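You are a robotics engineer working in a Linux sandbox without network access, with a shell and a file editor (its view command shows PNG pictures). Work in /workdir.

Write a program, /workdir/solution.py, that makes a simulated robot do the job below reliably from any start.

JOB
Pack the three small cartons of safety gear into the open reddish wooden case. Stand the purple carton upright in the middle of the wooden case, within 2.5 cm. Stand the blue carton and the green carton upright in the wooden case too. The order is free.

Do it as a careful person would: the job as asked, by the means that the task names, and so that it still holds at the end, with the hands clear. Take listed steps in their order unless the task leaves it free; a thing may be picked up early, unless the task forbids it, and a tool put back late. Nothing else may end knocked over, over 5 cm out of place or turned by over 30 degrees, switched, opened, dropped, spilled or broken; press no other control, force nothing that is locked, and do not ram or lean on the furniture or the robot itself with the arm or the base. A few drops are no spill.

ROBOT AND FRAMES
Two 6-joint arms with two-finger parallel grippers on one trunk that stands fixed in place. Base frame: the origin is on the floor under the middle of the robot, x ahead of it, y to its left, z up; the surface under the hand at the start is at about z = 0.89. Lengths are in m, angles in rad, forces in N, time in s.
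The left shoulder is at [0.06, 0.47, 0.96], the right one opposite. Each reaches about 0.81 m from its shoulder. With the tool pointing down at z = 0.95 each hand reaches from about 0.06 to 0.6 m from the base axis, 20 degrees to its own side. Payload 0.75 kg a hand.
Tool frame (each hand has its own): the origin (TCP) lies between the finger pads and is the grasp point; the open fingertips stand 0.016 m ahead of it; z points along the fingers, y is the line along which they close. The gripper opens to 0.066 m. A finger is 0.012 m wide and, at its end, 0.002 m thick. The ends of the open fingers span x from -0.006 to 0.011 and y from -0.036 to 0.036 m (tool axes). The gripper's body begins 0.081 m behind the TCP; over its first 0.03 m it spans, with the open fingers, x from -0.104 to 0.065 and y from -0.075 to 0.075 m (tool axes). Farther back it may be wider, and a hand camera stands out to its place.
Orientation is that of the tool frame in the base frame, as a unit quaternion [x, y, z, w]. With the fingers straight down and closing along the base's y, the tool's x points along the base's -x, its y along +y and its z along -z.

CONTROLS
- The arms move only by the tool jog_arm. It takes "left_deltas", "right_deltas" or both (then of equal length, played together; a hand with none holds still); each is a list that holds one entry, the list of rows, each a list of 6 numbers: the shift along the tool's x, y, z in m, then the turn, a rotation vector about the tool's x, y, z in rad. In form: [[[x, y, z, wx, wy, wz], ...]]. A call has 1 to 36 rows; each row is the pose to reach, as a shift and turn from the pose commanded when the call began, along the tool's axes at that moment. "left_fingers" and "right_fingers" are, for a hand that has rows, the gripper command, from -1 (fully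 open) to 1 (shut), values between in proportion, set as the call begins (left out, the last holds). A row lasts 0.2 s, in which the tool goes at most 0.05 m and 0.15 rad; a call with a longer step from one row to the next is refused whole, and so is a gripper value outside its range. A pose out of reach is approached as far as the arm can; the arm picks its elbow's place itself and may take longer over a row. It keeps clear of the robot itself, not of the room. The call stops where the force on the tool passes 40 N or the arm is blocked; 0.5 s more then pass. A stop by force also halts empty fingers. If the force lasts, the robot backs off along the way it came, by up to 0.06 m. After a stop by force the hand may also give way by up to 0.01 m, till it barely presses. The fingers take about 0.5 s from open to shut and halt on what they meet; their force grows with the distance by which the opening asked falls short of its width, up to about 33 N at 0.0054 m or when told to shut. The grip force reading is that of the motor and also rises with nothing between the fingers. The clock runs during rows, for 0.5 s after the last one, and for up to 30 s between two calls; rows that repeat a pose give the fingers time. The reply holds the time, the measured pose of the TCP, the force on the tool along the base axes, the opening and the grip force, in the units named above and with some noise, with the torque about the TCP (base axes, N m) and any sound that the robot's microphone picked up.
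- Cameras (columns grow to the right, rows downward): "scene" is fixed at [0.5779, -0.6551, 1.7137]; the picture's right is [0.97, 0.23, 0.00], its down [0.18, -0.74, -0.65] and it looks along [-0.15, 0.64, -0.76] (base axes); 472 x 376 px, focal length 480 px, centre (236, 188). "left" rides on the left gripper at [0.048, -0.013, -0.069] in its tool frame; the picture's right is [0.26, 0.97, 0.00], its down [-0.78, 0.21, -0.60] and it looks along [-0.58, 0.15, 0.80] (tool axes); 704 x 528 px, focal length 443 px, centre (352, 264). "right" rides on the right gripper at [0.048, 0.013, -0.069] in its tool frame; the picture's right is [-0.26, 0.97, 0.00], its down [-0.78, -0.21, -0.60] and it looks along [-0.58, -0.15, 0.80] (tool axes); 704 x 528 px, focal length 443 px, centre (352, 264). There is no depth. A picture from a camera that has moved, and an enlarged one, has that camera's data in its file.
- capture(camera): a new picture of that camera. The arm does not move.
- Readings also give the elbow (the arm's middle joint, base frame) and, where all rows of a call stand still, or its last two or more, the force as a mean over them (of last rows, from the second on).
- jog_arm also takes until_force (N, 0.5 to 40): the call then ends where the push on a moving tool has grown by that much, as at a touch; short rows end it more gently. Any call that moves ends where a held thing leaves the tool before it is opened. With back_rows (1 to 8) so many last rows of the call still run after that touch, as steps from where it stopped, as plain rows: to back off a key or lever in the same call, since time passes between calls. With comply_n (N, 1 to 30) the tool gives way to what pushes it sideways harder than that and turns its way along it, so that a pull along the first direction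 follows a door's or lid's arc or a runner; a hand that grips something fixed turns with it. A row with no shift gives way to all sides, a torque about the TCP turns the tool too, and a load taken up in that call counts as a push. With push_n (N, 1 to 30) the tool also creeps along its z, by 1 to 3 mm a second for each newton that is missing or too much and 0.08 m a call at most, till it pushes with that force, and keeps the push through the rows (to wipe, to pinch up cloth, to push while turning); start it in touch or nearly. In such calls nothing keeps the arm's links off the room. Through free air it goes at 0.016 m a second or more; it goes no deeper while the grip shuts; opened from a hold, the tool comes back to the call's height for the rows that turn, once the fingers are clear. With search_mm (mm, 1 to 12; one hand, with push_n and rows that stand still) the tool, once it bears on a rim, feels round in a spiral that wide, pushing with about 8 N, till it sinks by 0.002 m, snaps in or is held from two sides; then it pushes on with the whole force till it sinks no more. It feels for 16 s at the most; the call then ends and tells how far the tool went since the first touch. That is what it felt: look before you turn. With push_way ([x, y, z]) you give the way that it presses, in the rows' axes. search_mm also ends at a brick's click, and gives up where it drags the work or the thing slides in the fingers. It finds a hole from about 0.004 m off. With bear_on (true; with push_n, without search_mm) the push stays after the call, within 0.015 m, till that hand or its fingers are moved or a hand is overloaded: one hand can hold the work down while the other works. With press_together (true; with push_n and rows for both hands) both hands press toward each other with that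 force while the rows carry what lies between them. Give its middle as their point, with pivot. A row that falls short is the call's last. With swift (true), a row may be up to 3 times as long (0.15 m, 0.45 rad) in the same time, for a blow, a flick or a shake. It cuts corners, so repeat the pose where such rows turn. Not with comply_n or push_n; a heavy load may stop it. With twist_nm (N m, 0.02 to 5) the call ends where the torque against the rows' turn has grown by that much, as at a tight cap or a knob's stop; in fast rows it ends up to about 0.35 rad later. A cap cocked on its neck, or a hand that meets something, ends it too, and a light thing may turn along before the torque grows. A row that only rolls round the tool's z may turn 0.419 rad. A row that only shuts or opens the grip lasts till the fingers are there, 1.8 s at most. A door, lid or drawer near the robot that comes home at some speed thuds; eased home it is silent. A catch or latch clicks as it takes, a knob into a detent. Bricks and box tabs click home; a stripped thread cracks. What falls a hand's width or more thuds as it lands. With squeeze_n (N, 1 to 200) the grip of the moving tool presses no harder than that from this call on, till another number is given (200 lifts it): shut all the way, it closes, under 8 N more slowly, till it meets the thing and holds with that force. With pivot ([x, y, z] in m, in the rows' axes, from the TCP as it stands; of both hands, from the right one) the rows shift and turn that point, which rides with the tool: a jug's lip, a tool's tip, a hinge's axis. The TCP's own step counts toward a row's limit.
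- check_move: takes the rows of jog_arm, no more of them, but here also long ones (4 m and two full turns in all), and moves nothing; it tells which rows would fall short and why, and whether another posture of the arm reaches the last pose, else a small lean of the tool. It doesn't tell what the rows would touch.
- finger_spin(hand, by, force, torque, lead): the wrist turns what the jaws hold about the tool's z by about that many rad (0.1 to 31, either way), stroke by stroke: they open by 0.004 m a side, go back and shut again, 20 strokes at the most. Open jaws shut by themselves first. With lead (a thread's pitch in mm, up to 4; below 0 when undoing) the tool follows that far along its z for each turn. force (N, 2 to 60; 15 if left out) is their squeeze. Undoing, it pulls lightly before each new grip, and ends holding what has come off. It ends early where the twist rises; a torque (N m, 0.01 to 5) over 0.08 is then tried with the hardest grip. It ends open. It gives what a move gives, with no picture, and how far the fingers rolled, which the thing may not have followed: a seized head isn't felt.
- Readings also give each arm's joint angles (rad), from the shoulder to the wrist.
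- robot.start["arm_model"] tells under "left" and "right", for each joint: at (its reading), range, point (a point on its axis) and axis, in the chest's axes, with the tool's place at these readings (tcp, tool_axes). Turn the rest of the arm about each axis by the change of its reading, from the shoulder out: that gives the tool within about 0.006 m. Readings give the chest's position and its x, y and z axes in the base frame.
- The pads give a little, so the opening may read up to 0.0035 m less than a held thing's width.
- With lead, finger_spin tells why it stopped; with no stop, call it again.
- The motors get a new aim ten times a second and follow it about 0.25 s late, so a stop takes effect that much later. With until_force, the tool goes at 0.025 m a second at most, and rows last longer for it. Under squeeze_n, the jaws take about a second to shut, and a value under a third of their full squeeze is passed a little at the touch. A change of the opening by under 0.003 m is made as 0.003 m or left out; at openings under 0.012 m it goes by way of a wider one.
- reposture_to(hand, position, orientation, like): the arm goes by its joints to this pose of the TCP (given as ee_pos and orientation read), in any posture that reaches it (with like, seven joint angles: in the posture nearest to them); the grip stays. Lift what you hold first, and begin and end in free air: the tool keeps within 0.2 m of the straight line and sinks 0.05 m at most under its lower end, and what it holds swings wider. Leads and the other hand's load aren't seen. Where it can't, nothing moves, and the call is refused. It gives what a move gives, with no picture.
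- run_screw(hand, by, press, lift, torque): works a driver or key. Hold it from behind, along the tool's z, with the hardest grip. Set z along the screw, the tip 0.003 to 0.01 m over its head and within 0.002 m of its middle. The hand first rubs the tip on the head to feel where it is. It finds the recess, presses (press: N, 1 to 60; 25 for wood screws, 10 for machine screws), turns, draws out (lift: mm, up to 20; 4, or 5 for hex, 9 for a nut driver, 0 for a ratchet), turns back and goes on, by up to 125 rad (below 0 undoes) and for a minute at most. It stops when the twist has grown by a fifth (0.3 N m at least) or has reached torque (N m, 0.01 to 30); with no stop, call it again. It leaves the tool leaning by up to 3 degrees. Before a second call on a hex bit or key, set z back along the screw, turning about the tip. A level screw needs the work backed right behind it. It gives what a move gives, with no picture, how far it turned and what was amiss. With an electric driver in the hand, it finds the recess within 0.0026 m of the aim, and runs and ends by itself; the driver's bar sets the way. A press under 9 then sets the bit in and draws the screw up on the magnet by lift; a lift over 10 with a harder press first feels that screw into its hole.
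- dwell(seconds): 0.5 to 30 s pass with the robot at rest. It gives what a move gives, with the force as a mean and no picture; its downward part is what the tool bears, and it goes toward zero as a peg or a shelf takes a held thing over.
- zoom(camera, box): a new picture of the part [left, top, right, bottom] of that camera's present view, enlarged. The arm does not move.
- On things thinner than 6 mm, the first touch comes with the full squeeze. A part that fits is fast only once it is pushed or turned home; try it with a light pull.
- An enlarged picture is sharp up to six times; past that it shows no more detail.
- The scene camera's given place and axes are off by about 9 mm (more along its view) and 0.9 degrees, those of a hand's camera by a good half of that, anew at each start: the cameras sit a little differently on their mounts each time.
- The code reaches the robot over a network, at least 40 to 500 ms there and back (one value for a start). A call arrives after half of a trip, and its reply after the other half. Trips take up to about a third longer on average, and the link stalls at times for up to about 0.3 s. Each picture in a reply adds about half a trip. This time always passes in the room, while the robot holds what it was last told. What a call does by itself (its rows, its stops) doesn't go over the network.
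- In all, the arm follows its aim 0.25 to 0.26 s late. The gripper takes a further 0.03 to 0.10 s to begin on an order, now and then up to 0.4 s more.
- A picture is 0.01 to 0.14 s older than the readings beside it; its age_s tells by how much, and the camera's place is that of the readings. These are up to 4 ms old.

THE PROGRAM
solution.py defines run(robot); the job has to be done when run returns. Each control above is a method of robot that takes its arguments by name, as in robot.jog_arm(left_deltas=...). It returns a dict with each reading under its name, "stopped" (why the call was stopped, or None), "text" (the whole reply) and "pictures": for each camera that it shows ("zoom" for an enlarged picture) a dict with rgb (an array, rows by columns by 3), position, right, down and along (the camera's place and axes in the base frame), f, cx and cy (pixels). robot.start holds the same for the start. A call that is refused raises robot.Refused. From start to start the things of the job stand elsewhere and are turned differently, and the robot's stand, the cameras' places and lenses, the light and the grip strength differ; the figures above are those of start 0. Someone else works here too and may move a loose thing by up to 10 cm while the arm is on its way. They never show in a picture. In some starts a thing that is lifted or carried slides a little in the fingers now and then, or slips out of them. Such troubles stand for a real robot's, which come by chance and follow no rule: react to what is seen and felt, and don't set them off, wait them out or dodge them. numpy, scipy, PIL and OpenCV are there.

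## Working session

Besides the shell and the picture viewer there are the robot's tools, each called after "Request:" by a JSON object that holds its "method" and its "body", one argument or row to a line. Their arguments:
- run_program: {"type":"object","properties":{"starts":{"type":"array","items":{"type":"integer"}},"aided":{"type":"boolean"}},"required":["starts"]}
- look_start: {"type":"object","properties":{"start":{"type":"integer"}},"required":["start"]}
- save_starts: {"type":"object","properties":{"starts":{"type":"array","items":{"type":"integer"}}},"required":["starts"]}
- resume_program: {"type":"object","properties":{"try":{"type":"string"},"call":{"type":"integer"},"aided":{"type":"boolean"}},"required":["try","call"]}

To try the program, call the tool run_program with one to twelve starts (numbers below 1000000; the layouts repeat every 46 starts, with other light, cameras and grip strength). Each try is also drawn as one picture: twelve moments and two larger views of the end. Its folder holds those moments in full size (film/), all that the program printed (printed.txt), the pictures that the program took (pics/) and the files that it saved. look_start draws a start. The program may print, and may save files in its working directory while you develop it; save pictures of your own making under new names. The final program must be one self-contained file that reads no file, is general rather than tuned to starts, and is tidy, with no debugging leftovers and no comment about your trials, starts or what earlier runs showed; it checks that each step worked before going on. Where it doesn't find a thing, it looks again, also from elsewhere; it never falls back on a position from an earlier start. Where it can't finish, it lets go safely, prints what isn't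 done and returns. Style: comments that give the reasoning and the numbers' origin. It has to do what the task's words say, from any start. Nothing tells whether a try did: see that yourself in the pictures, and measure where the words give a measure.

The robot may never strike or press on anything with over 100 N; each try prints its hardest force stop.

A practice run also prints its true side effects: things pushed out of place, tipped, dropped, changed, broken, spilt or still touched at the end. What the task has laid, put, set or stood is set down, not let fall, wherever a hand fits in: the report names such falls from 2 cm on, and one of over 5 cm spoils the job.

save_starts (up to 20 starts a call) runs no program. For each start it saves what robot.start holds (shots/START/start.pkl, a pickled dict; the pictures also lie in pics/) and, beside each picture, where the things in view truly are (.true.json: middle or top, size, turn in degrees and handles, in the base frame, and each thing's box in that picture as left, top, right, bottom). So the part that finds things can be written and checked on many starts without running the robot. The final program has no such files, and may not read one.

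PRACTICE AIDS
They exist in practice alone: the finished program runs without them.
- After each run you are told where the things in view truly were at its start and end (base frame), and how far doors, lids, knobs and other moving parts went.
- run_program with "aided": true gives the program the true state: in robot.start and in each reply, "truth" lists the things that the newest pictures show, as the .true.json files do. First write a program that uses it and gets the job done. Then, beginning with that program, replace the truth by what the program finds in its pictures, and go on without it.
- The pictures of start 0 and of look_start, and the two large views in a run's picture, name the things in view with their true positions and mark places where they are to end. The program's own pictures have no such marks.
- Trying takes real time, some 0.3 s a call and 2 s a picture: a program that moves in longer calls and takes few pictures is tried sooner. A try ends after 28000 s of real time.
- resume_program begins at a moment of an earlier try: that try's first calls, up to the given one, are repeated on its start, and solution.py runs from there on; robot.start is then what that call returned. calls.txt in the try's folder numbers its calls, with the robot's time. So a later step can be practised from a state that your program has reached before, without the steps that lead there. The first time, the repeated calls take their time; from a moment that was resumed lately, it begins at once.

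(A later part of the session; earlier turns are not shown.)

```bash
cd /workdir && cat src/1_geometry.py src/2_vision.py
```

```text
"""Pack three cartons upright into the wooden case, the purple one in its middle.

The readings are some degrees off, so the program keeps one estimate (a Kalman filter) of
the things' poses together with the errors of the joints and of the cameras, and feeds it
with the outlines of the cartons, the case and its own fingers. A small search picks the
order, the arm, the lean of the hand and the spot for each carton. Every step is checked in
a new picture, and the plan is made anew from what is seen.

Poses are 4 x 4 matrices in the base frame; lengths are in m and angles in rad.
"""
import functools
import itertools
from collections import namedtuple

import cv2
import numpy as np
from numpy.linalg import inv, norm
from scipy.spatial.transform import Rotation

# ---------------------------------------------------------------------------- the things

BENCH = 0.89                                # height of the work surface
CARTON = np.array([0.075, 0.040, 0.100])    # width, thickness, height; only 0.040 fits the jaws
BORDER = 0.006                              # strip of colour round the label on a carton's top
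CASE = np.array([0.200, 0.280, 0.070])      # outside measures
WALL = 0.010                                # thickness of the case's walls and floor
FLOOR = BENCH + WALL
RIM = BENCH + CASE[2]
CARTONS = ("purple", "blue", "green")
THINGS = ("case",) + CARTONS
SIZE = {"case": CASE, **{name: CARTON for name in CARTONS}}

# ----------------------------------------------------------------------------- the robot

SIDE = {"left": 1, "right": -1}
OTHER = {"left": "right", "right": "left"}
# Link measures: robot.start["arm_model"] with every joint turned back to zero.
SHOULDER = {hand: np.array([0.06, 0.47 * side, 0.96]) for hand, side in SIDE.items()}
UPPER_ARM = np.array([0.0596, 0.0, 0.3])
FOREARM = 0.3
HAND = 0.2
# The stretched arm puts the wrist 0.606 from the shoulder. The straighter the elbow, the more
# of the joints' friction is read as a force along the arm: up to 35 N with the wrist at 0.575,
# and the 40 N that stop a move from 0.585 on.
REACH = 0.575
JAWS = 0.066
DEG = np.pi / 180


def shift(xyz):
    xyz = np.asarray(xyz, float)
    pose = np.tile(np.eye(4), xyz.shape[:-1] + (1, 1))
    pose[..., :3, 3] = xyz
    return pose


def turn(axis, angle):
    """Turn about the axis "x", "y" or "z"."""
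    angle = np.asarray(angle, float)
    i, j = {"x": (1, 2), "y": (2, 0), "z": (0, 1)}[axis]
    pose = np.tile(np.eye(4), angle.shape + (1, 1))
    pose[..., i, i] = pose[..., j, j] = np.cos(angle)
    pose[..., j, i] = np.sin(angle)
    pose[..., i, j] = -np.sin(angle)
    return pose


HALF_TURNS = turn("z", [0, np.pi])


def to_pose(step):
    """Pose from a shift and a rotation vector, the form of jog_arm's rows."""
    step = np.asarray(step, float)
    pose = shift(step[..., :3])
    pose[..., :3, :3] = Rotation.from_rotvec(step[..., 3:]).as_matrix()
    return pose


def to_step(pose):
    spin = Rotation.from_matrix(pose[..., :3, :3]).as_rotvec()
    return np.concatenate([pose[..., :3, 3], spin], -1)


def apply(pose, points):
    return points @ np.swapaxes(pose[..., :3, :3], -1, -2) + pose[..., None, :3, 3]


def wrap(angle):
    return (angle + np.pi) % (2 * np.pi) - np.pi


def yaw_of(pose):
    """Heading of a carton or a hand, read from its y axis, which stays about level in both."""
    return np.arctan2(-pose[..., 0, 1], pose[..., 1, 1])


def lean_of(pose):
    """How far a hand's fingers lean from straight down towards its heading."""
    return np.arctan2(-pose[..., 2, 0], -pose[..., 2, 2])


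def hand_pose(xyz, heading, lean, bank=0):
    """Fingers down, then leant so that they point towards the heading. The line along which
    the jaws close is level, or rises by the bank."""
    return shift(xyz) @ turn("z", heading) @ turn("x", bank) @ turn("y", np.pi - lean)


def joints_of(hand, reply):
    """The six moving joints, with the left arm's mirrored ones signed like the right's."""
    side = -SIDE[hand]
    return np.array(reply[hand + "_joint angles"])[[0, 1, 3, 4, 5, 6]] * [side, 1, 1, side, 1, side]


def forward(hand, q):
    q = np.moveaxis(np.asarray(q), -1, 0)
    return (shift(SHOULDER[hand]) @ turn("z", q[0]) @ turn("y", q[1]) @ shift(UPPER_ARM)
            @ turn("y", q[2]) @ shift([0, 0, FOREARM])
            @ turn("z", q[3]) @ turn("y", q[4]) @ turn("z", q[5]) @ shift([0, 0, HAND]))


def wrist_of(hand, pose):
    return pose[..., :3, 3] - HAND * pose[..., :3, 2] - SHOULDER[hand]


def inverse(hand, pose):
    """Joints for a pose, elbow up and wrist bent downward; too far gives a straight arm."""
    wrist = wrist_of(hand, pose)
    upper, crank = norm(UPPER_ARM), np.arctan2(UPPER_ARM[0], UPPER_ARM[2])
    cosine = ((wrist ** 2).sum(-1) - upper ** 2 - FOREARM ** 2) / (2 * upper * FOREARM)
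    bend = np.arccos(np.clip(cosine, -1, 1))
    waist = np.arctan2(wrist[..., 1], wrist[..., 0])
    shoulder = (np.arctan2(norm(wrist[..., :2], axis=-1), wrist[..., 2]) - crank
                - np.arctan2(FOREARM * np.sin(bend), upper + FOREARM * np.cos(bend)))
    rest = turn("y", -(shoulder + bend + crank)) @ turn("z", -waist) @ pose
    return np.stack([waist, shoulder, bend + crank,
                     np.arctan2(rest[..., 1, 2], rest[..., 0, 2]),
                     np.arccos(np.clip(rest[..., 2, 2], -1, 1)),
                     np.arctan2(rest[..., 2, 1], -rest[..., 2, 0])], -1)


def joint_room(q):
    """Least angle left to a joint's end. The ends are arm_model's, less 5 degrees for the
    joints' errors; the wrist also keeps from stretching, where its two rolls line up, and
    from turning over."""
    low = np.array([-120, -99, 20, -120, 15, -168]) * DEG
    high = np.array([120, 65, 165, 120, 121, 168]) * DEG
    return np.minimum(q - low, high - q).min(-1)


def within_reach(hand, pose):
    """The pose, with the hand leant away from the shoulder as far as the wrist lies out of
    reach. That keeps the TCP in its place; what 25 degrees leave over, it is drawn in."""
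    line, fingers = pose[..., :3, 3] - SHOULDER[hand], pose[..., :3, 2]
    span = norm(line, axis=-1, keepdims=True)
    bent = np.arccos(np.clip((line * fingers).sum(-1, keepdims=True) / span, -1, 1))
    most = np.arccos(np.clip((span ** 2 + HAND ** 2 - REACH ** 2) / (2 * span * HAND), -1, 1))
    axis = np.cross(fingers, line)
    spin = axis / (norm(axis, axis=-1, keepdims=True) + 1e-12) * np.clip(bent - most, 0, 25 * DEG)
    pose = pose.copy()
    pose[..., :3, :3] = Rotation.from_rotvec(spin).as_matrix() @ pose[..., :3, :3]
    wrist = wrist_of(hand, pose)
    out = norm(wrist[..., :2], axis=-1, keepdims=True)
    excess = np.maximum(out - np.sqrt(np.maximum(REACH ** 2 - wrist[..., 2:] ** 2, 0.01)), 0)
    return shift(-wrist * [1, 1, 0] * excess / out) @ pose


def finger_section(z, opening):
    """Corners (low x, high x, inner y, outer y) of the finger on the +y side at this z.
    A finger is a wedge; the two sections were measured in the hand cameras' pictures."""
    tip = np.array([-0.0022, 0.0076, 0.0, 0.0022])          # at z = 0.0164
    root = np.array([-0.0217, 0.0195, 0.0052, 0.0255])      # at z = -0.040
    return tip + (root - tip) * (0.0164 - z) / 0.0564 + np.array([0, 0, 0.5, 0.5]) * opening


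def gripper_balls(opening):
    """The hand as balls (x, y, z, radius in the tool frame), within the stated spans."""
    balls = []
    for z in (0.016, 0.004, -0.008, -0.02, -0.035, -0.05, -0.065):
        low, high, _, outer = finger_section(z, opening)
        across = (low, high) if z > -0.01 else (low, (low + high) / 2, high)
        balls += [(x, side * outer, z, 0) for x in across for side in (1, -1)]
    balls += [(x, y, -0.094, 0.014) for x in (-0.022, 0.022)
              for y in (-0.064, -0.032, 0, 0.032, 0.064)]                   # the jaws' rail
    balls += [(0.054, y, -0.078, 0.012) for y in (-0.013, 0.013)]           # the camera
    balls += [(-0.075, 0, -0.1, 0.034)]                                     # block opposite it
    balls += [(0, 0, z, 0.036) for z in (-0.13, -0.165, -0.2)]              # the wrist
    return np.array(balls)


def case_walls(pose):
    """The four walls as (pose, size)."""
    walls = []
    for axis, side in itertools.product((0, 1), (1, -1)):
        size = CASE.copy()
        size[axis] = WALL
        walls.append((pose @ shift(side * (CASE - size) / 2), size))
    return walls


def in_case(case, xyz):
    return bool((np.abs(apply(inv(case), np.array([xyz]))[0, :2]) < CASE[:2] / 2 - WALL).all())


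def half_height(pose, size=CARTON):
    return np.abs(pose[..., 2, :3]) @ size / 2


# -------------------------------------------------------------------------------- seeing

def chroma(rgb):
    """Log ratios red/green and blue/green, which shade changes little, and log brightness.
    The 6 added to each channel keeps the grain of dark pixels from counting as colour."""
    level = np.log(rgb + np.float32(6))
    return level[..., 0] - level[..., 1], level[..., 2] - level[..., 1], level.mean(-1)


def tint(rgb, name):
    """Above zero where a colour is the thing's. Grey and plywood lie along a line from
    (0, 0) to (0.5, -0.9) in the two ratios; each bound runs between that line and the thing."""
    r, b, light = chroma(rgb)
    if name == "green":
        return np.minimum(-r - 0.35 * b - 0.15, -b - 0.05)
    if name == "purple":
        return np.minimum(np.minimum(r + b - 0.5, b + 0.15), r - 0.2)
    if name == "blue":
        return np.minimum(np.minimum(b - r - 0.07, 0.5 - r - b), 0.15 - r)
    # Both woods redden in the shade, so the case's bound moves with the brightness.
    return np.minimum(r + 0.35 * b + 0.1 * (light - 4) - 0.32, -b - 0.15)


def red_gain(rgb):
    """Makes up for a camera's colour cast: the plywood, which is most of what is wooden in a
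    view of the bench, should lie 0.115 under the case's bound."""
    rgb = cv2.GaussianBlur(rgb.astype(np.float32), (0, 0), 2)
    plywood = tint(rgb, "case")[(chroma(rgb)[1] < -0.3) & (rgb.max(-1) > 50)]
    plywood = plywood[np.abs(plywood + 0.115) < 0.15]
    return np.exp(-np.median(plywood) - 0.115) if len(plywood) > 1000 else 1


def box_edges():
    """The unit box's twelve edges: both ends and the normals of the two faces that meet."""
    rows = []
    for axis, a, b in itertools.product(range(3), (1, -1), (1, -1)):
        one, two = a * np.eye(3)[(axis + 1) % 3], b * np.eye(3)[(axis + 2) % 3]
        along = np.cross(one, two)
        rows.append(((one + two - along) / 2, (one + two + along) / 2, one, two))
    return np.array(rows).transpose(1, 0, 2)


EDGE_FROM, EDGE_TO, FACE_A, FACE_B = box_edges()


def eye_of(view):
    """The camera's place in a thing's frame. A view is the thing's pose in the camera's."""
    return -np.einsum("...ij,...i->...j", view[..., :3, :3], view[..., :3, 3])


def outline_signs(eye, size):
    """Per edge: 0 unless just one of its faces is seen, else the sense in which it runs round
    the outline."""
    return ((eye @ FACE_B.T > np.abs(FACE_B) @ size / 2).astype(int)
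            - (eye @ FACE_A.T > np.abs(FACE_A) @ size / 2))


def blocked(points, boxes):
    """Which points (camera frame) lie behind one of the boxes (view, size)."""
    hit = np.zeros(len(points), bool)
    for view, size in boxes:
        back = inv(view)
        eye, ray = back[:3, 3], points @ back[:3, :3].T + 1e-9
        a, b = (-size / 2 - eye) / ray, (size / 2 - eye) / ray
        enter, leave = np.minimum(a, b).max(1), np.maximum(a, b).min(1)
        hit |= (enter < leave) & (leave > 0) & (enter < 1 - 0.004 / norm(points, axis=1))
    return hit


def best_sample(score, spread, rng, rounds=8, count=250):
    """Cross-entropy search: the step that scores best, drawn at first with this covariance."""
    mean = np.zeros(6)
    for _ in range(rounds):
        steps = rng.multivariate_normal(mean, spread, count, check_valid="ignore")
        steps[0] = mean
        best = steps[np.argsort(-score(steps))[:count // 10]]
        spread = (best - mean).T @ (best - mean) / len(best) + 0.03 * spread
        mean = best.mean(0)
    return mean


class Match(namedtuple("Match", "points normals pixels weights")):
    """Model points, each with the outward normal and the pixel of the edge found for it."""

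    def misses(self, picture, view):
        return ((picture.project(apply(view, self.points)) - self.pixels) * self.normals).sum(-1)

    def normal_equations(self, picture, view):
        miss = self.misses(picture, view)
        slope = (self.misses(picture, view @ to_pose(1e-5 * np.eye(6))) - miss) / 1e-5
        return (slope * self.weights) @ slope.T, (slope * self.weights) @ miss


# view: the fitted pose. surprise: its squared distance from the expected one, in sigmas.
# agree: share of the outline in sight that lies on an edge. whole: share of all the outline
# that does. clash: share of the area that is plywood inside it, or its colour just outside.
Fit = namedtuple("Fit", "view match surprise agree whole clash")


class Picture:
    """One picture, with what is needed to lay a box's or the fingers' outline over it."""

    def __init__(self, shot, shrink=1, red=1):
        self.rgb = cv2.resize(shot["rgb"] * np.float32([red, 1, 1]), None, fx=1 / shrink, fy=1 / shrink,
                              interpolation=cv2.INTER_AREA)
        self.soft = cv2.GaussianBlur(self.rgb, (0, 0), 1.0)
        self.f = shot["f"] / shrink
        self.centre = np.array([shot["cx"], shot["cy"]]) / shrink - 0.5
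        self.height, self.width = self.rgb.shape[:2]
        self.hidden = np.zeros((self.height, self.width), bool)
        self.rng = np.random.default_rng(0)

    def project(self, points):
        return points[..., :2] / np.maximum(points[..., 2:], 0.005) * self.f + self.centre

    def inside(self, pixels, border=5):
        return ((pixels > border) & (pixels < [self.width - border, self.height - border])).all(-1)

    @staticmethod
    def sample(image, pixels):
        pixels = np.atleast_2d(pixels.T).T.astype(np.float32)
        return cv2.remap(image, pixels.reshape(len(pixels), -1, 2), None, cv2.INTER_LINEAR,
                         borderMode=cv2.BORDER_REPLICATE)

    def at(self, mask, pixels):
        spot = np.clip(np.round(pixels), 0, [self.width - 1, self.height - 1]).astype(int)
        return mask[spot[..., 1], spot[..., 0]]

    def fill(self, points):
        """Mask of the convex body with these corners (camera frame)."""
        mask = np.zeros((self.height, self.width), np.uint8)
        points = points[points[:, 2] > 0.005]
        if len(points) > 2:
            corners = np.round(np.clip(self.project(points), -2e4, 2e4)).astype(np.int32)
            cv2.fillConvexPoly(mask, cv2.convexHull(corners), 1)
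        return mask

    def fill_box(self, view, size):
        along = np.linspace(0, 1, 12)[:, None, None]
        return self.fill(apply(view, ((EDGE_FROM + along * (EDGE_TO - EDGE_FROM)) * size).reshape(-1, 3)))

    def hide_fingers(self, view, opening, margin):
        mask = np.zeros((self.height, self.width), np.uint8)
        for side in (1, -1):
            corners = []
            for z in np.linspace(0.0164, -0.075, 14):
                low, high, inner, outer = finger_section(z, opening)
                corners += [(x, side * y, z) for x in (low, high) for y in (inner, outer)]
            mask |= self.fill(apply(view, np.array(corners)))
        self.hidden = cv2.dilate(mask, np.ones((2 * margin + 1,) * 2)) > 0

    def sort_colours(self, views):
        """A mask for each thing, one for plywood and one for the robot's grey and black.
        The views tell where things are expected."""
        self.masks = {}
        speck = np.ones((2, 2) if self.width < 500 else (4, 4))
        for name in THINGS:
            mask = ((tint(self.soft, name) > 0) & ~self.hidden).astype(np.uint8)
            mask = cv2.morphologyEx(mask, cv2.MORPH_OPEN, speck)
            if name != "case":
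                # A carton is convex, so the hull of its colour takes in its white labels.
                joined = cv2.morphologyEx(mask, cv2.MORPH_CLOSE, np.ones((5, 5)))
                for blob in cv2.findContours(joined, cv2.RETR_EXTERNAL, cv2.CHAIN_APPROX_SIMPLE)[0]:
                    cv2.fillConvexPoly(mask, cv2.convexHull(blob), 1)
                # The label across its front may cut the colour in two.
                if name in views and (pieces := mask & self.fill_box(views[name], CARTON + 0.02)).any():
                    cv2.fillConvexPoly(mask, cv2.convexHull(cv2.findNonZero(pieces)), 1)
            self.masks[name] = mask > 0
        rest = ~np.any([*self.masks.values(), self.hidden], axis=0)
        self.wood = rest & (chroma(self.soft)[1] < -0.3) & (self.soft.max(-1) > 50)
        self.grey = rest & ~self.wood
        self.blobs = {name: cv2.connectedComponentsWithStats(mask.astype(np.uint8))[1:]
                      for name, mask in self.masks.items()}
        self.sums = {}

    def cover(self, name, views):
        """How well each view covers the thing's colour and spares the bench. Anything else
        might stand in front of it and counts little. By Green's theorem the sum over the
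        area is taken along the outline alone, from sums along the rows."""
        if name not in self.sums:
            worth = np.where(self.masks[name], 1, np.where(self.wood, -0.8, -0.15 * ~self.hidden))
            self.sums[name] = np.pad(np.cumsum(worth, 1), ((0, 0), (1, 0)))
        size = SIZE[name]
        a, b = (self.project(apply(views, end * size)) for end in (EDGE_FROM, EDGE_TO))
        top, bottom = (np.clip(end[..., 1], -0.5, self.height - 0.5) for end in (a, b))
        y = top[..., None] + (bottom - top)[..., None] * np.linspace(0.05, 0.95, 10)
        slant = (b[..., 0] - a[..., 0]) / (b[..., 1] - a[..., 1] + 1e-9)
        x = a[..., :1] + (y - a[..., 1:]) * slant[..., None]
        sums = self.sums[name][np.clip(y + 0.5, 0, self.height - 1).astype(int),
                               np.clip(x + 1, 0, self.width).astype(int)].mean(-1)
        return (sums * (bottom - top) * outline_signs(eye_of(views), size)).sum(-1)

    def outline(self, name, view, screens):
        """Points on the box's outline, about 5 px apart, that the picture could show; their
        outward normals; and the share of the whole outline that each stands for."""
        size = SIZE[name]
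        bevel = 0.003 if name == "case" else 0.001      # the edges are slightly rounded
        eye = eye_of(view)
        # Where the strip behind the top label is under 1.5 px wide, the colour ends before it.
        grazing = name != "case" and 0 < (eye[2] - size[2] / 2) * BORDER * self.f < 1.5 * eye @ eye
        signs = outline_signs(eye * [1, 1, not grazing], size)
        points, normals, shares = [np.zeros((0, 3))], [np.zeros((0, 2))], [np.zeros(0)]
        edges = np.flatnonzero(signs)
        for edge in edges:
            front, back = (FACE_A[edge], FACE_B[edge])[::-signs[edge]]
            inset = BORDER * front * (grazing and back[2] > 0)
            a, b = (end[edge] * (size - 2 * bevel) - inset for end in (EDGE_FROM, EDGE_TO))
            out = np.cross(b - a, a - eye)
            out *= np.sign(out @ (back + 0.1 * front)) / norm(out)
            line = np.linspace(a, b, 150)[5:-5] + bevel * out
            seen = apply(view, line)
            pixels = self.project(seen)
            fine = (seen[:, 2] > 0.015) & self.inside(pixels)
            if fine.sum() < 2:
                continue
            run = norm(pixels[fine] - pixels[fine][0], axis=1)
            _, first, count = np.unique(run // 5, return_index=True, return_counts=True)
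            normal = (view[:3, :3] @ out)[:2]
            points.append(line[fine][first])
            normals.append(np.tile(normal / norm(normal), (len(first), 1)))
            shares.append(count / len(line) / len(edges))
        points, normals, shares = map(np.concatenate, (points, normals, shares))
        seen = apply(view, points)
        free = ~blocked(seen, screens) & ~self.at(self.hidden, self.project(seen))
        return points[free], normals[free], shares[free]

    def finger_outline(self, view, opening):
        """The same for the three straight edges that bound each finger in its own camera."""
        points, normals = [], []
        for side in (1, -1):
            (x0, x1, y0, y1), (u0, u1, v0, v1) = (finger_section(z, opening) for z in (0.0164, -0.015))
            middle = self.project(apply(view, np.array([[0, side * (y0 + 0.004), -0.01]])))[0]
            for a, b, count in (([x1, y1, 0.0164], [u1, v1, -0.015], 18),
                                ([x1, y0, 0.0164], [x0, y0, 0.0164], 7),
                                ([x0, y0, 0.0164], [u0, v0, -0.015], 18)):
                line = np.linspace(a, b, count)[1:-1] * [1, side, 1]
                ends = self.project(apply(view, line[[0, -1]]))
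                normal = (ends[1] - ends[0])[::-1] * [1, -1]
                points.append(line)
                normals += [normal * np.sign(normal @ (ends[0] - middle)) / norm(normal)] * len(line)
        points = np.concatenate(points)
        return points, np.array(normals), np.full(len(points), 1 / len(points))

    def find_edges(self, name, pixels, normals, reach):
        """Along each normal, the nearby pixel where the thing's colour ends."""
        offsets = np.arange(-reach - 4, reach + 5)
        lines = pixels[:, None] + normals[:, None] * offsets[:, None]
        colours = np.mean([self.sample(self.rgb, lines + k * (normals[:, ::-1] * [1, -1])[:, None])
                           for k in range(-2, 3)], axis=0)

        def moved(values, by):
            return values[:, 4 + by:len(offsets) - 4 + by]

        root = np.sqrt(colours + 6)
        slope = np.pad(norm(root[:, 2:] - root[:, :-2], axis=2), ((0, 0), (1, 1)))
        own = np.log(75 / (colours.max(-1) + 10)) / 2 if name == "fingers" else tint(colours, name)
        inner = np.max([moved(own, -k) for k in (1, 2, 3)], axis=0)
        outer = np.minimum(moved(own, 2) + moved(own, 3), moved(own, 3) + moved(own, 4)) / 2
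        before, peak, after = (moved(slope, k) for k in (-1, 0, 1))
        ends = (inner - outer > 0.08) & (peak >= before) & (peak >= after)
        if name != "fingers":
            ends &= (inner > -0.02) & (outer < 0.02)
        merit = (ends * np.minimum(inner - outer, 0.4) * np.sqrt(peak)
                 * np.exp(-0.5 * (offsets[4:-4] / reach) ** 2))
        best = np.arange(len(pixels)), merit.argmax(1)
        fraction = (after - before)[best] / np.maximum(2 * (2 * peak - before - after)[best], 1e-3)
        edges = pixels + normals * (offsets[4:-4][best[1]] + np.clip(fraction, -1, 1))[:, None]
        found = (merit[best] > 0.03) & self.inside(edges, 2)
        return edges, found & ~self.at(self.hidden, edges + 2 * normals)

    def refine(self, name, expected, spread, step, outline):
        """Draw the outline onto the picture's edges, starting at expected @ step."""
        prior = inv(spread)
        for reach in (10, 6, 4, 3):
            view = expected @ to_pose(step)
            points, normals, shares = outline(view)
            if len(points) < 8:
                return None
            pixels = self.project(apply(view, points))
            edges, found = self.find_edges(name, pixels, normals, reach)
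            match = Match(points, normals, edges, None)
            for _ in range(3):
                # Neighbouring points share their errors, so each counts as good to 2 px only.
                miss = match.misses(self, view)
                match = match._replace(weights=found / (1 + (3 * miss / reach) ** 2) ** 2 / 2 ** 2)
                stiffness, pull = match.normal_equations(self, view)
                step = step - np.linalg.solve(stiffness + prior, pull + prior @ step)
                view = expected @ to_pose(step)
        on_edge = found & (np.abs(match.misses(self, view)) < 1.5)
        in_sight = on_edge | (name == "fingers")
        if name != "fingers":
            # Grey well inside the outline is most likely an arm in front of the thing.
            in_sight |= ~(self.at(self.grey, pixels - 3 * normals) & self.at(self.grey, pixels - 6 * normals))
        if on_edge.sum() < 8:
            return None
        return Fit(view, match, step @ prior @ step, on_edge.sum() / in_sight.sum(),
                   shares[on_edge].sum(), 0 if name == "fingers" else self.clash(name, view))

    def clash(self, name, view):
        area = self.fill_box(view, SIZE[name])
        core = cv2.erode(area, np.ones((5, 5))) > 0
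        labels = self.blobs[name][0]
        own = np.isin(labels, np.unique(labels[core & self.masks[name]]))
        spilt = own & (cv2.dilate(area, np.ones((7, 7))) == 0)
        wrong = (core & self.wood).sum() + spilt.sum()
        return wrong / max(wrong + (own & ~spilt).sum(), 1)

    def fit(self, name, expected, spread, screens):
        """Fit a box that is expected at a view, with this covariance: by area, then by edges."""
        scale = 0.3 * np.sqrt(self.masks[name].sum() + 400)
        prior = inv(spread)

        def score(steps):
            return (self.cover(name, expected @ to_pose(steps))
                    - 0.5 * scale * np.einsum("ni,ij,nj->n", steps, prior, steps))

        step = best_sample(score, 2 * spread, self.rng)
        return self.refine(name, expected, spread, step, lambda view: self.outline(name, view, screens))

    def fit_fingers(self, expected, spread, opening):
        dark = -cv2.GaussianBlur(np.log(self.rgb.max(-1) + 10), (0, 0), 3)
        points, normals, _ = self.finger_outline(expected, opening)

        def score(steps):
            pixels = self.project(apply(expected @ to_pose(steps), points))
            contrast = self.sample(dark, pixels - 5 * normals) - self.sample(dark, pixels + 5 * normals)
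            return np.clip(contrast, -0.3, 0.8).sum(1)

        step = best_sample(score, 2 * spread, self.rng, count=600)
        return self.refine("fingers", expected, spread, step,
                           lambda view: self.finger_outline(view, opening))
```

```bash
cd /workdir && cat src/3_world.py
```

```text
# -------------------------------------------------------------------------- the estimate

# The three ways in which a carton can rest: upright, on its narrow side and flat.
POSTURES = (np.eye(4), turn("y", np.pi / 2), turn("x", np.pi / 2))
# Sigmas of a thing's pose, along and about the base's axes: one that rests somewhere near ...
RESTING = np.array([0.03, 0.03, 0.0005, 0.003, 0.003, 20 * DEG])
# ... and, in the tool's axes, one between the pads, which fix y and the turns about x and z.
HELD = np.array([0.004, 0.001, 0.004, 1 * DEG, 6 * DEG, 1 * DEG])
SLIDE = 0.015       # sigma of a slide in the fingers; three of them take a carton out


class World:
    """Kalman filter over the things' poses and the robot's errors, six numbers to a block.

    A thing's block is a small step about its middle, along the axes of the base or of the
    hand that holds it. "play" is what constant joint errors leave unexplained of a hand's
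    pose; it starts afresh with each picture.
    """

    def __init__(self, start):
        blocks = ["scene", "play", *THINGS] + [(kind, hand) for kind in ("joints", "mount") for hand in SIDE]
        self.slot = {block: slice(6 * k, 6 * k + 6) for k, block in enumerate(blocks)}
        self.mean = np.zeros(6 * len(blocks))
        self.spread = np.zeros((len(self.mean),) * 2)
        self.anchor = dict.fromkeys(THINGS)
        self.holder = dict.fromkeys(THINGS)
        self.lying = dict.fromkeys(THINGS, 0)       # odds that a thing lies rather than stands
        self.calibrated = dict.fromkeys(SIDE, False)
        self.given = {camera: self.stated_pose(shot) for camera, shot in start["pictures"].items()}
        self.red = {camera: red_gain(shot["rgb"]) for camera, shot in start["pictures"].items()}
        self.joints, self.opening = {}, {}
        self.read(start)
        # The cameras' sigmas are the stated ones. The stated 2 to 6 degrees of the hand arise
        # mostly in the three small joints of the wrist.
        self.reset("scene", [0.007, 0.007, 0.011] + [0.7 * DEG] * 3)
        for hand in SIDE:
            self.given[hand] = inv(forward(hand, self.joints[hand])) @ self.given[hand]
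            self.reset(("mount", hand), [0.004, 0.004, 0.006] + [0.4 * DEG] * 3)
            self.reset(("joints", hand), np.array([0.9, 0.9, 1.0, 2.2, 2.2, 2.5]) * DEG)

    @staticmethod
    def stated_pose(shot):
        pose = shift(shot["position"])
        pose[:3, :3] = Rotation.from_matrix(np.c_[shot["right"], shot["down"], shot["along"]]).as_matrix()
        return pose

    def read(self, reply):
        for hand in SIDE:
            if hand + "_joint angles" in reply:
                self.joints[hand] = joints_of(hand, reply)
                self.opening[hand] = reply[hand + "_opening"]

    def reset(self, block, sigmas):
        slot = self.slot[block]
        self.mean[slot] = 0
        self.spread[slot, :] = self.spread[:, slot] = 0
        self.loosen(block, sigmas)

    def loosen(self, block, sigmas):
        slot = self.slot[block]
        self.spread[slot, slot] += np.diag(np.square(sigmas))

    def block(self, block, state=None):
        return (self.mean if state is None else state)[..., self.slot[block]]

    def tool(self, hand, state=None):
        """Where the hand truly is."""
        return forward(hand, self.joints[hand] + self.block(("joints", hand), state))

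    def camera(self, camera, state=None):
        if camera == "scene":
            return self.given[camera] @ to_pose(self.block("scene", state))
        return (self.tool(camera, state) @ to_pose(self.block("play", state)) @ self.given[camera]
                @ to_pose(self.block(("mount", camera), state)))

    def local(self, name, state=None):
        """A thing's pose in the frame of the base, or of the hand that holds it."""
        middle = self.anchor[name][:3, 3]
        return shift(middle) @ to_pose(self.block(name, state)) @ shift(-middle) @ self.anchor[name]

    def pose(self, name, state=None):
        if self.holder[name] is None:
            return self.local(name, state)
        return (self.tool(self.holder[name], state) @ to_pose(self.block("play", state))
                @ self.local(name, state))

    def known(self):
        return [name for name in THINGS if self.anchor[name] is not None]

    def missing(self):
        return [name for name in THINGS if self.anchor[name] is None]

    def standing(self, but=None):
        return {name: self.pose(name) for name in self.known() if name != but and not self.holder[name]}

    def view(self, camera, name, state=None):
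        if name == "fingers":
            return inv(self.given[camera] @ to_pose(self.block(("mount", camera), state)))
        return inv(self.camera(camera, state)) @ self.pose(name, state)

    def linearise(self, camera, name, state):
        """A thing's view, and how that changes with the state."""
        view = self.view(camera, name, state)
        nudged = self.view(camera, name, state + 1e-5 * np.eye(len(state)))
        return view, to_step(inv(view) @ nudged).T / 1e-5

    def expect(self, camera, name):
        view, slope = self.linearise(camera, name, self.mean)
        return view, slope @ self.spread @ slope.T + 1e-8 * np.eye(6)

    def absorb(self, camera, name, picture, fit):
        """Iterated Kalman update with the edges of a fit."""
        stiffness, pull = fit.match.normal_equations(picture, fit.view)
        state = self.mean
        for _ in range(3):
            view, slope = self.linearise(camera, name, state)
            gain = self.spread @ slope.T @ inv(np.eye(6) + stiffness @ slope @ self.spread @ slope.T)
            off = to_step(inv(fit.view) @ view) - slope @ (state - self.mean)
            state = self.mean - gain @ (pull + stiffness @ off)
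        self.mean = state
        self.spread = self.spread - gain @ stiffness @ slope @ self.spread
        self.spread = (self.spread + self.spread.T) / 2

    def rest(self, name, pose, sigmas=RESTING):
        """Take a thing to rest at about this pose, squarely on the bench or the case's floor."""
        pose = pose.copy()
        axis = np.abs(pose[2, :3]).argmax()
        lean = np.cross(pose[:3, axis] * np.sign(pose[2, axis]), [0, 0, 1])
        spin = Rotation.from_rotvec(lean * np.arcsin(min(norm(lean), 1)) / (norm(lean) + 1e-12))
        pose[:3, :3] = spin.as_matrix() @ pose[:3, :3]
        packed = name != "case" and "case" in self.known() and in_case(self.pose("case"), pose[:3, 3])
        pose[2, 3] = (FLOOR if packed else BENCH) + half_height(pose, SIZE[name])
        self.anchor[name], self.holder[name] = pose, None
        self.reset(name, sigmas)

    def hold(self, name, hand):
        """Take a carton to be gripped: the pads have centred it and squared it to themselves."""
        pose = inv(self.tool(hand)) @ self.pose(name)
        pose[:3, :3] = Rotation.align_vectors([[0, np.sign(pose[1, 1]), 0]],
                                              [pose[:3, 1]])[0].as_matrix() @ pose[:3, :3]
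        pose[1, 3] = 0
        self.anchor[name], self.holder[name], self.lying[name] = pose, hand, 0
        self.reset(name, HELD)

    def allow_slide(self, name):
        """A carton that has been lifted or carried may have slid down and turned."""
        self.loosen(name, HELD * [1, 0.3, 1, 0.3, 1, 0.3])
        down = np.r_[SLIDE * self.tool(self.holder[name])[2, :3], 0, 0, 0]
        self.spread[self.slot[name], self.slot[name]] += np.outer(down, down)

    def hang_sigma(self, name):
        """How unsure it is how far down a held carton hangs."""
        up = np.r_[self.tool(self.holder[name])[2, :3], 0, 0, 0]
        return np.sqrt(up @ self.spread[self.slot[name], self.slot[name]] @ up)

    def face(self, name, like):
        """A carton looks the same after half a turn: name its axes to match this pose."""
        self.anchor[name] = max(self.anchor[name] @ HALF_TURNS,
                                key=lambda pose: np.trace(pose[:3, :3].T @ like[:3, :3]))

    def forget(self, name):
        """From above, upright and on the narrow side look much alike, so history decides: a
        carton that was dropped may well lie, one that is missed perhaps, and no other."""
        if name != "case":
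            self.lying[name] = 1 if self.holder[name] else max(self.lying[name], 0.75)
        self.anchor[name] = self.holder[name] = None

    def doubt(self, name):
        """A thing that was not seen where it should be may have been nudged."""
        self.loosen(name, RESTING / 3)

    def screens(self, camera, name):
        """The boxes that may hide part of a thing from this camera."""
        boxes = []
        for other in self.known():
            if other != name:
                view = self.view(camera, other)
                boxes += case_walls(view) if other == "case" else [(view, CARTON)]
        return [(view, size + 0.003) for view, size in boxes]

    def prepare(self, camera, shot, shrink):
        picture = Picture(shot, shrink, self.red[camera])
        if camera != "scene":
            picture.hide_fingers(self.view(camera, "fingers"), self.opening[camera],
                                 1 + (4 if self.calibrated[camera] else 24) // shrink)
        picture.sort_colours({name: self.view(camera, name) for name in self.known()})
        return picture

    def observe(self, camera, shot):
        """Bring the estimate up to date with a picture; returns the things that it confirms."""
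        self.reset("play", [0.001] * 3 + [0.2 * DEG] * 3)
        if camera != "scene":
            # The joints' errors drift a little with posture and load.
            self.loosen(("joints", camera), np.array([0.03, 0.04, 0.05, 0.12, 0.12, 0.12]) * DEG)
            self.calibrate(camera, Picture(shot))
        prepared = functools.cache(lambda shrink: self.prepare(camera, shot, shrink))
        picture, seen = prepared(1), []
        order = sorted(THINGS, key=lambda name: -picture.masks[name].sum())
        for name in order:
            if name in self.known():
                # Close up, a pixel would be finer than the cartons are true to their shape.
                away = norm(np.maximum(np.abs(eye_of(self.view(camera, name))) - SIZE[name] / 2, 0))
                shrink = 1 if name == "case" or away > 0.12 else 2 if away > 0.06 else 4
                if self.follow(camera, name, prepared(shrink)):
                    seen.append(name)
        for name in order:
            if name not in seen and not self.holder[name]:
                if self.search(camera, name, picture):
                    seen.append(name)
                elif name in self.known() and self.vacated(camera, name, picture):
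                    self.forget(name)
        self.mean[self.slot["play"]] = 0
        return seen

    def calibrate(self, hand, picture):
        """The open fingers' outline tells how the camera sits on the hand."""
        if not self.calibrated[hand] and self.opening[hand] > JAWS - 0.002:
            fit = picture.fit_fingers(*self.expect(hand, "fingers"), JAWS)
            if fit and fit.agree > 0.8 and fit.surprise < 30:
                self.absorb(hand, "fingers", picture, fit)
                self.calibrated[hand] = True

    def follow(self, camera, name, picture):
        """Look for a thing where it is expected. Chance exceeds a surprise of 25 (six degrees
        of freedom) less than once in a thousand times; beyond that the thing has moved."""
        if picture.masks[name].sum() < 40:
            return False
        fit = picture.fit(name, *self.expect(camera, name), self.screens(camera, name))
        if not fit or fit.surprise > 25 or fit.agree < 0.6 or fit.clash > 0.15:
            return False
        # The less a pose was expected, the more of the outline has to speak for it.
        if fit.whole < 0.1 + 0.015 * fit.surprise:
            return False
        self.absorb(camera, name, picture, fit)
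        return True

    def search(self, camera, name, picture):
        """Look for a thing wherever its colour shows on the bench. A new pose is taken only
        if much of the outline is seen and no other pose explains the picture as well."""
        eye = self.camera(camera)
        labels, stats, centres = picture.blobs[name]
        # Colour that the thing does not explain, if it is where it was thought to be.
        stray = picture.masks[name].copy()
        if name in self.known():
            stray &= cv2.dilate(picture.fill_box(self.view(camera, name), SIZE[name]), np.ones((7, 7))) == 0
        before = self.anchor[name], self.mean.copy(), self.spread.copy()
        sigmas = RESTING * ([2, 2, 1, 1, 1, 1] if name == "case" else [1, 1, 8, 1, 1, 1])
        spots = []
        for blob in 1 + np.argsort(-stats[1:, cv2.CC_STAT_AREA])[:4]:
            ray = eye[:3, :3] @ np.r_[(centres[blob] - picture.centre) / picture.f, 1]
            depth = (BENCH + 0.05 - eye[2, 3]) / min(ray[2], -1e-3)
            spot = eye[:3, 3] + depth * ray
            # It must show at least half as much as the smallest face.
            area = stats[blob, cv2.CC_STAT_AREA] * (depth / picture.f) ** 2
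            if (self.plausible(name, spot) and area > np.sort(SIZE[name])[:2].prod() / 2
                    and stray[labels == blob].mean() > 0.1):
                spots.append(spot)
        fits = []
        for posture in POSTURES if self.lying[name] else POSTURES[:1]:
            odds = 1 if posture is POSTURES[0] else self.lying[name]
            for spot, yaw in itertools.product(spots, np.arange(4) * np.pi / 4):
                self.rest(name, shift(spot) @ turn("z", yaw) @ posture, sigmas)
                fit = picture.fit(name, *self.expect(camera, name), self.screens(camera, name))
                if fit and fit.surprise < 30 and fit.clash < 0.12:
                    fits.append((odds * fit.agree * np.sqrt(fit.whole) - fit.clash, fit))
        self.anchor[name], self.mean, self.spread = before
        if not fits:
            return False
        merit, best = max(fits, key=lambda entry: entry[0])
        rival = max((other for other, fit in fits if self.differ(fit.view, best.view)), default=0)
        if best.agree < 0.7 or best.whole < 0.4 or rival > 0.9 * merit:
            return False
        self.rest(name, eye @ best.view)
        self.absorb(camera, name, picture, best)
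        return True

    def plausible(self, name, spot):
        """In the arms' range, and not much over the stated 0.1 from where the thing was."""
        if name in self.known():
            return norm((spot - self.pose(name)[:3, 3])[:2]) < 0.2
        return 0.15 < spot[0] < 0.95 and abs(spot[1]) < 0.6

    @staticmethod
    def differ(one, other):
        """Whether two poses of a box differ by more than noise and the box's symmetry."""
        between = inv(one) @ other
        return norm(between[:3, 3]) > 0.03 or np.abs(np.diag(between)[:3]).min() < np.cos(20 * DEG)

    def vacated(self, camera, name, picture):
        """Whether the picture shows bare wood where the thing was thought to be."""
        inner = np.array(list(itertools.product(np.linspace(-0.4, 0.4, 5), repeat=3))) * SIZE[name]
        points = apply(self.view(camera, name), inner)
        pixels = picture.project(points)
        pixels = pixels[(points[:, 2] > 0.02) & picture.inside(pixels)
                        & ~blocked(points, self.screens(camera, name))]
        bare = picture.wood if name == "case" else picture.wood | picture.masks["case"]
        count, own = picture.at(bare, pixels).sum(), picture.at(picture.masks[name], pixels).sum()
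        return count > 25 and count > 0.6 * len(pixels) and own < 0.1 * count
```

```bash
cd /workdir && cat src/4_plan.py; cat dev/dbg.py
```

```text
# ------------------------------------------------------------------------------ planning
# Costs are in one rough unit of risk: 1 is a gap of 15 mm, about three times the error
# that is left of a hand's place; beyond HOPELESS a move is not made.

HOPELESS = 60
DETOUR = 7              # setting a carton down on the way, to take it anew
MIDDLE = 0.025          # the job's tolerance for the purple carton

Grip = namedtuple("Grip", "hand pose cost")     # pose: the hand in the upright carton's frame
Move = namedtuple("Move", "name grip source target")

# Straight down and central is the safest grip. What counts most is the room for a slide: how
# far the fingertips reach down from the carton's top. Leaning the hand adds up to 0.19 of
# reach, but lowers the camera towards the rim, which only a shallower grip makes up for.
GRIPS = [Grip(hand, hand_pose([-back, 0, CARTON[2] / 2 - depth], 0, lean * DEG),
              (lean / 50) ** 2 + back / 0.02 + np.exp((3 * SLIDE - depth - 0.016 * np.cos(lean * DEG)) / 0.008))
         for hand in SIDE for lean in (0, 15, 30, 40, 50, 60, 75)
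         for depth in (0.04, 0.033, 0.026, 0.018) for back in (0, 0.015)]

# The carton's outline in plan, as balls at a height that meets both walls and cartons.
FOOTPRINT = np.array([(x, 0, -0.02, 0.02) for x in (-0.0175, 0, 0.0175)]
                     + [(x, y, -0.02, 0) for x in (-0.0375, 0.0375) for y in (-0.02, 0.02)])


def parked(hand, facing=None):
    """Near its own shoulder, out of the other arm's way, with the camera on the work."""
    place = np.array([0.28, 0.38 * SIDE[hand], 1.15])
    x, y, _ = ([0.55, 0, RIM] if facing is None else facing) - place
    return hand_pose(place, np.arctan2(y, x), 35 * DEG)


def gaps(points, name, pose):
    """Distance from points to a carton or to the case's walls; below zero inside them."""
    local = np.abs(apply(inv(pose), points))
    if name == "case":
        ring = (local[..., :2] - (CASE[:2] - WALL) / 2).max(-1)
        out = np.stack([np.abs(ring) - WALL / 2, local[..., 2] - CASE[2] / 2], -1)
    else:
        out = local - CARTON / 2
    return norm(np.maximum(out, 0), axis=-1) + np.minimum(out.max(-1), 0)


def risk(gap):
    return np.exp(np.minimum((0.015 - gap) / 0.005, 20))


def strain(hand, tool):
    """Cost of a pose for the arm, which needs room for corrections and for the way up."""
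    room = np.minimum(*(joint_room(inverse(hand, shift([0, 0, up]) @ tool)) for up in (0, 0.04)))
    apart = norm(tool[..., :3, 3] - parked(OTHER[hand])[:3, 3], axis=-1)
    return (np.exp((norm(wrist_of(hand, tool), axis=-1) - REACH + 0.006) / 0.004)
            + 6 * np.exp(-room / (4 * DEG)) + np.exp((0.24 - apart) / 0.015))


class Stances:
    """The cost of each grip on a carton at each spot. Taking it there and leaving it there
    are the same movement, so one table serves for both."""

    def __init__(self, spots, grips, extra=0):
        self.spots = spots
        hand = gripper_balls(0.056)
        self.radii = np.r_[hand[:, 3], FOOTPRINT[:, 3], FOOTPRINT[:, 3]]
        self.plain = np.full((len(spots), len(grips)), np.inf)
        balls = []
        for k, grip in enumerate(grips):
            tool = spots @ grip.pose
            cost = strain(grip.hand, tool) + extra
            fine = cost < HOPELESS
            body, foot = apply(tool[fine], hand[:, :3]), apply(spots[fine], FOOTPRINT[:, :3])
            self.plain[fine, k] = cost[fine] + risk((body[..., 2] - hand[:, 3]).min(-1) - BENCH)
            # At the end of its reach the hand leans as it rises, and the carton's base swings out.
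            high = shift([0, 0, CARTON[2]]) @ tool[fine]
            base = apply(inv(grip.pose), np.array([[0, 0, -CARTON[2] / 2]]))
            swung = apply(within_reach(grip.hand, high), base) - apply(high, base)
            balls.append(np.concatenate([body, foot, foot + swung], 1))
        self.balls = np.concatenate(balls)
        self.risks = {}

    def costs(self, obstacles):
        table = self.plain.T.copy()
        fine = np.isfinite(table)
        for name, pose in obstacles.items():
            key = name == "case", pose.tobytes()
            if key not in self.risks:
                self.risks[key] = risk((gaps(self.balls, name, pose) - self.radii).min(-1))
            table[fine] += self.risks[key]
        return table.T


def spots_at(places, frame, height, count):
    """Upright cartons at these places of a frame, each at so many headings."""
    yaws = turn("z", np.arange(count) * 2 * np.pi / count)
    spots = (frame @ shift(np.c_[places, np.zeros(len(places))])[:, None] @ yaws).reshape(-1, 4, 4)
    spots[:, 2, 3] = height + CARTON[2] / 2
    return spots


def goal_stances(name, case, grips):
    if name == "purple":
        # Where the middle is hard to reach, half of the tolerance may be spent.
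        ring = np.arange(8) * np.pi / 4
        places = np.r_[[[0, 0]], np.c_[np.cos(ring), np.sin(ring)] * MIDDLE / 2]
        return Stances(spots_at(places, case, FLOOR, 24), grips, np.repeat([0] + [5] * 8, 24))
    # The others go along the walls, 6 to 30 mm from them, and leave the middle free.
    grid = itertools.product(np.arange(-6, 7) * 0.01, np.arange(-10, 11) * 0.01)
    spots = spots_at([place for place in grid if norm(place) > 0.058], case, FLOOR, 24)
    corners = apply(inv(case) @ spots, EDGE_FROM * CARTON)[..., :2]
    room = (CASE[:2] / 2 - WALL - np.abs(corners)).min((1, 2))
    return Stances(spots[(room > 0.006) & (room < 0.03)], grips)


def bench_stances(case, places, grips):
    """Spots for a stop on the way: where cartons stand or stood, and between there and the case."""
    corners = apply(case, EDGE_FROM * CASE)[:, :2]
    hull = cv2.convexHull(np.array([*places, *corners], np.float32))
    grid = itertools.product(np.arange(0.2, 0.8, 0.035), np.arange(-0.6, 0.6, 0.035))
    places = [place for place in [*places, *grid]
              if cv2.pointPolygonTest(hull, tuple(map(float, place)), True) > -0.001
              and not in_case(case, [*place, BENCH])]
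    return Stances(spots_at(places, np.eye(4), BENCH, 12), grips)


class Planner:
    """Searches the orders and a few spots for each carton, since one that stands in the
    case may bar the hand's way to the next, and one on the bench the way to its neighbour."""

    def __init__(self, world, places, failures):
        self.poses, self.places, self.failures = world.standing(), places, failures
        self.middles = {name: world.pose(name)[:3, 3] for name in CARTONS}
        self.held = next((name for name in CARTONS if world.holder[name]), None)
        self.grips, self.price = GRIPS, np.array([grip.cost for grip in GRIPS])
        if self.held:
            # The grip that a hand has is one more in the tables, but not one to choose.
            self.grips = GRIPS + [Grip(world.holder[self.held], inv(world.local(self.held)), 0)]
            self.price = np.r_[self.price, np.inf]
        self.sources = {name: Stances(pose @ HALF_TURNS, self.grips)
                        for name, pose in self.poses.items() if name != "case"}
        middle, sides = (goal_stances(name, self.poses["case"], self.grips) for name in CARTONS[:2])
        self.goals = {"purple": middle, "blue": sides, "green": sides}

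    def bench(self):
        places = sum(self.places.values(), [self.poses[name][:2, 3] for name in self.sources])
        return bench_stances(self.poses["case"], places, self.grips)

    def carry(self, name):
        """A short way to a stop gives the carton less time to slip."""
        return norm(self.bench.spots[:, :3, 3] - self.middles[name], axis=1, keepdims=True) / 0.2

    def grudge(self, name):
        """Each move that went wrong makes its arm and lean dearer, so that others get tried."""
        failed = [move.grip for move in self.failures if move.name == name]
        return np.array([sum(grip.hand == other.hand and abs(lean_of(grip.pose) - lean_of(other.pose)) < 0.1
                             for other in failed) for grip in self.grips])

    def options(self, name, poses):
        """Up to eight (cost, first move, final spot), the spots some way apart."""
        others = {other: pose for other, pose in poses.items() if other != name}
        if name == self.held:
            take = np.where(np.isinf(self.price), 0, np.inf)[None]
        else:
            take = self.sources[name].costs(others) + self.price + self.grudge(name)
        leave = self.goals[name].costs(others) + self.grudge(name)
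        total = leave + take.min(0)
        # A further stop for the same carton is dearer, since the last one did not help.
        stop, detour = None, DETOUR * max(len(self.places[name]), 1) ** 2
        if total.min() > detour + 3:
            bench = self.bench.costs({other: pose for other, pose in others.items()
                                      if pose is self.poses.get(other)})
            first = bench + take.min(0) + detour + self.carry(name)
            # The second grip may come from either end: six of the twelve headings further on.
            turned = np.roll(bench.reshape(-1, 12, len(self.grips)), 6, 1).reshape(bench.shape)
            both = first.min(1)[:, None] + np.minimum(bench, turned) + self.price
            if (both + leave.min(0)).min() < total.min():
                stop = (both + leave.min(0)).min(1).argmin()
                total = leave + both[stop]
        spots, found = self.goals[name].spots, []
        while len(found) < 8 and total.min() < np.inf:
            spot, k = np.unravel_index(total.argmin(), total.shape)
            cost, target = total[spot, k], spots[spot]
            if stop is not None:
                k, target = first[stop].argmin(), self.bench.spots[stop]
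            source = None if name == self.held else self.sources[name].spots[take[:, k].argmin()]
            found.append((cost, Move(name, self.grips[k], source, target), spots[spot]))
            total[norm(spots[:, :2, 3] - spots[spot, :2, 3], axis=1) < 0.025] = np.inf
        return found

    def search(self, poses, todo, limit=np.inf):
        """(cost, first move) of the cheapest way to pack these cartons for under the limit.
        A carton that cannot be packed counts as hopeless, and the others still go in."""
        best = min(HOPELESS * len(todo), limit), None
        names = [self.held] if self.held in todo else todo
        choices = [option for name in names for option in self.options(name, poses)]
        for cost, move, final in sorted(choices, key=lambda option: option[0]):
            if cost < min(best[0], HOPELESS):
                rest = [name for name in todo if name != move.name]
                cost += self.search({**poses, move.name: final}, rest, best[0] - cost)[0]
                if cost < best[0] - 1e-6:
                    best = cost, move
        return best

    def first_move(self, todo):
        """The next move; a held carton that has no way into the case goes back on the bench."""
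        move = self.search(self.poses, todo)[1]
        if self.held and not move:
            stop = (self.bench.costs(self.poses) + 5 * self.carry(self.held))[:, -1].argmin()
            return Move(self.held, self.grips[-1], None, self.bench.spots[stop])
        return move


# ================================================================ practice logging (not final)
import pickle, time, traceback
np.set_printoptions(precision=1, suppress=True, linewidth=200)
NAMES = {'box of mask filters': 'purple', 'box of nitrile gloves': 'blue', 'box of lens wipes': 'green', 'cherry box': 'case'}
LOG, TRUTH, CALLS = [], {}, [0]
import builtins
_F = open('trace.txt', 'w')


def print(*a, **k):
    t = ' '.join(map(str, a)); _F.write(t + '\n'); _F.flush()
    if not t.startswith(('#', 'PLAN', '   STOPPED')): builtins.print('#%d' % CALLS[0], t)


class Spy:
    def __init__(s, robot):
        s.r = robot; s.start = robot.start; s.Refused = robot.Refused; s.note(robot.start); LOG.append(('start', {}, robot.start))
    def note(s, r):
        if r.get('truth'):
            TRUTH.clear()
            for x in r['truth']:
                if x['name'] in NAMES and 'centre' in x: TRUTH[NAMES[x['name']]] = x
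    def __getattr__(s, k):
        def call(**kw):
            r = getattr(s.r, k)(**kw); s.note(r); CALLS[0] += 1
            LOG.append((k, kw, r))
            if r.get('stopped'): print('   STOPPED', r['stopped'])
            return r
        return call


def _wrap(cls, name, after):
    old = getattr(cls, name)
    def new(self, *a, **k):
        t0 = time.process_time(); out = old(self, *a, **k); after(self, out, time.process_time() - t0, *a, **k); return out
    setattr(cls, name, new)


def _obs(W, seen, dt, cam, shot):
    o = []
    for n in W.known():
        P = W.pose(n); tag = n[0].upper() if n in seen else n[0]
        if W.holder[n]:
            L = inv(W.local(n)); tag += '*[%.0f,%.0f,l%.0f]' % (L[0, 3] * 1e3, (0.05 - L[2, 3]) * 1e3, np.degrees(np.arcsin(L[0, 2]))); tag += '?' * int(W.hang_sigma(n) > .006)
        if n in TRUTH:
            x = TRUTH[n]; d = (P[:3, 3] - x['centre']) * 1e3
            tag += '(%.0f,%.0f,%.0f;%.0f)' % (*d, (np.degrees(yaw_of(P)) - x.get('yaw', 0) + 90) % 180 - 90)
        else: tag += '<%.0f,%.0f,%.0f>' % tuple(P[:3, 3] * 1e3)
        if abs(P[2, 2]) < .9: tag += 'LYING'
        o.append(tag)
    print('#%d look %s: %s  cal %s %.1fs' % (CALLS[0], cam, ' '.join(o), ''.join(h[0] for h in SIDE if W.calibrated[h]), dt))


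def _fol(A, out, dt, poses, pace, learn=True):
    T = within_reach(A.hand, poses[-1]); P = A.pose(); r = LOG[-1][2]
    print('#%d   %s t%.0f n%d to %s miss %s %.1fdeg F%s open %.1f q4 %.0f%s' % (CALLS[0], A.hand[0], r['t'], len(poses), (T[:3, 3] * 1e3).round().astype(int), (P - T)[:3, 3] * 1e3,
          norm(to_step(inv(T) @ P)[3:]) / DEG, np.round(r[A.hand + '_ft_force']).astype(int), A.world.opening[A.hand] * 1e3, A.world.joints[A.hand][4] / DEG, '' if learn else ' nl'))


def _fin(A, out, dt, opening):
    r = LOG[-1][2]; print('#%d   %s t%.0f fingers %.0f -> %.1f force %.1f' % (CALLS[0], A.hand[0], r['t'], opening * 1e3, r[A.hand + '_opening'] * 1e3, r[A.hand + '_grip_force']))


def _plan(Pl, m, dt, todo):
    if m is None: print('PLAN none'); return
    g = m.grip; others = {k: v for k, v in Pl.poses.items() if k != m.name}
    c = [Stances(p[None], [g]).costs(others)[0, 0] if p is not None else 0 for p in (m.source, m.target)]; loc = (inv(Pl.poses['case']) @ m.target)[:2, 3]
    print(f"PLAN {m.name} {g.hand} lean {np.degrees(np.arcsin(g.pose[0,2])):.0f} d{(0.05-g.pose[2,3])*1000:.0f} b{-g.pose[0,3]*1000:.0f} to ({loc[0]*1000:.0f},{loc[1]*1000:.0f}) cost {c[0]:.1f}/{c[1]:.1f} {dt:.1f}s")


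_wrap(World, 'observe', _obs); _wrap(Arm, 'follow', _fol); _wrap(Arm, 'fingers', _fin); _wrap(Planner, 'first_move', _plan)
_run = run


def run(robot):
    try:
        _run(Spy(robot))
    except BaseException:
        traceback.print_exc(); print(traceback.format_exc()); raise
    finally:
        for _, _, r in LOG:
            for p in r.get('pictures', {}).values(): p['rgb'] = np.asarray(p['rgb'], np.uint8)
        pickle.dump([(k, a, dict(r)) for k, a, r in LOG], open('log.pkl', 'wb'))
```

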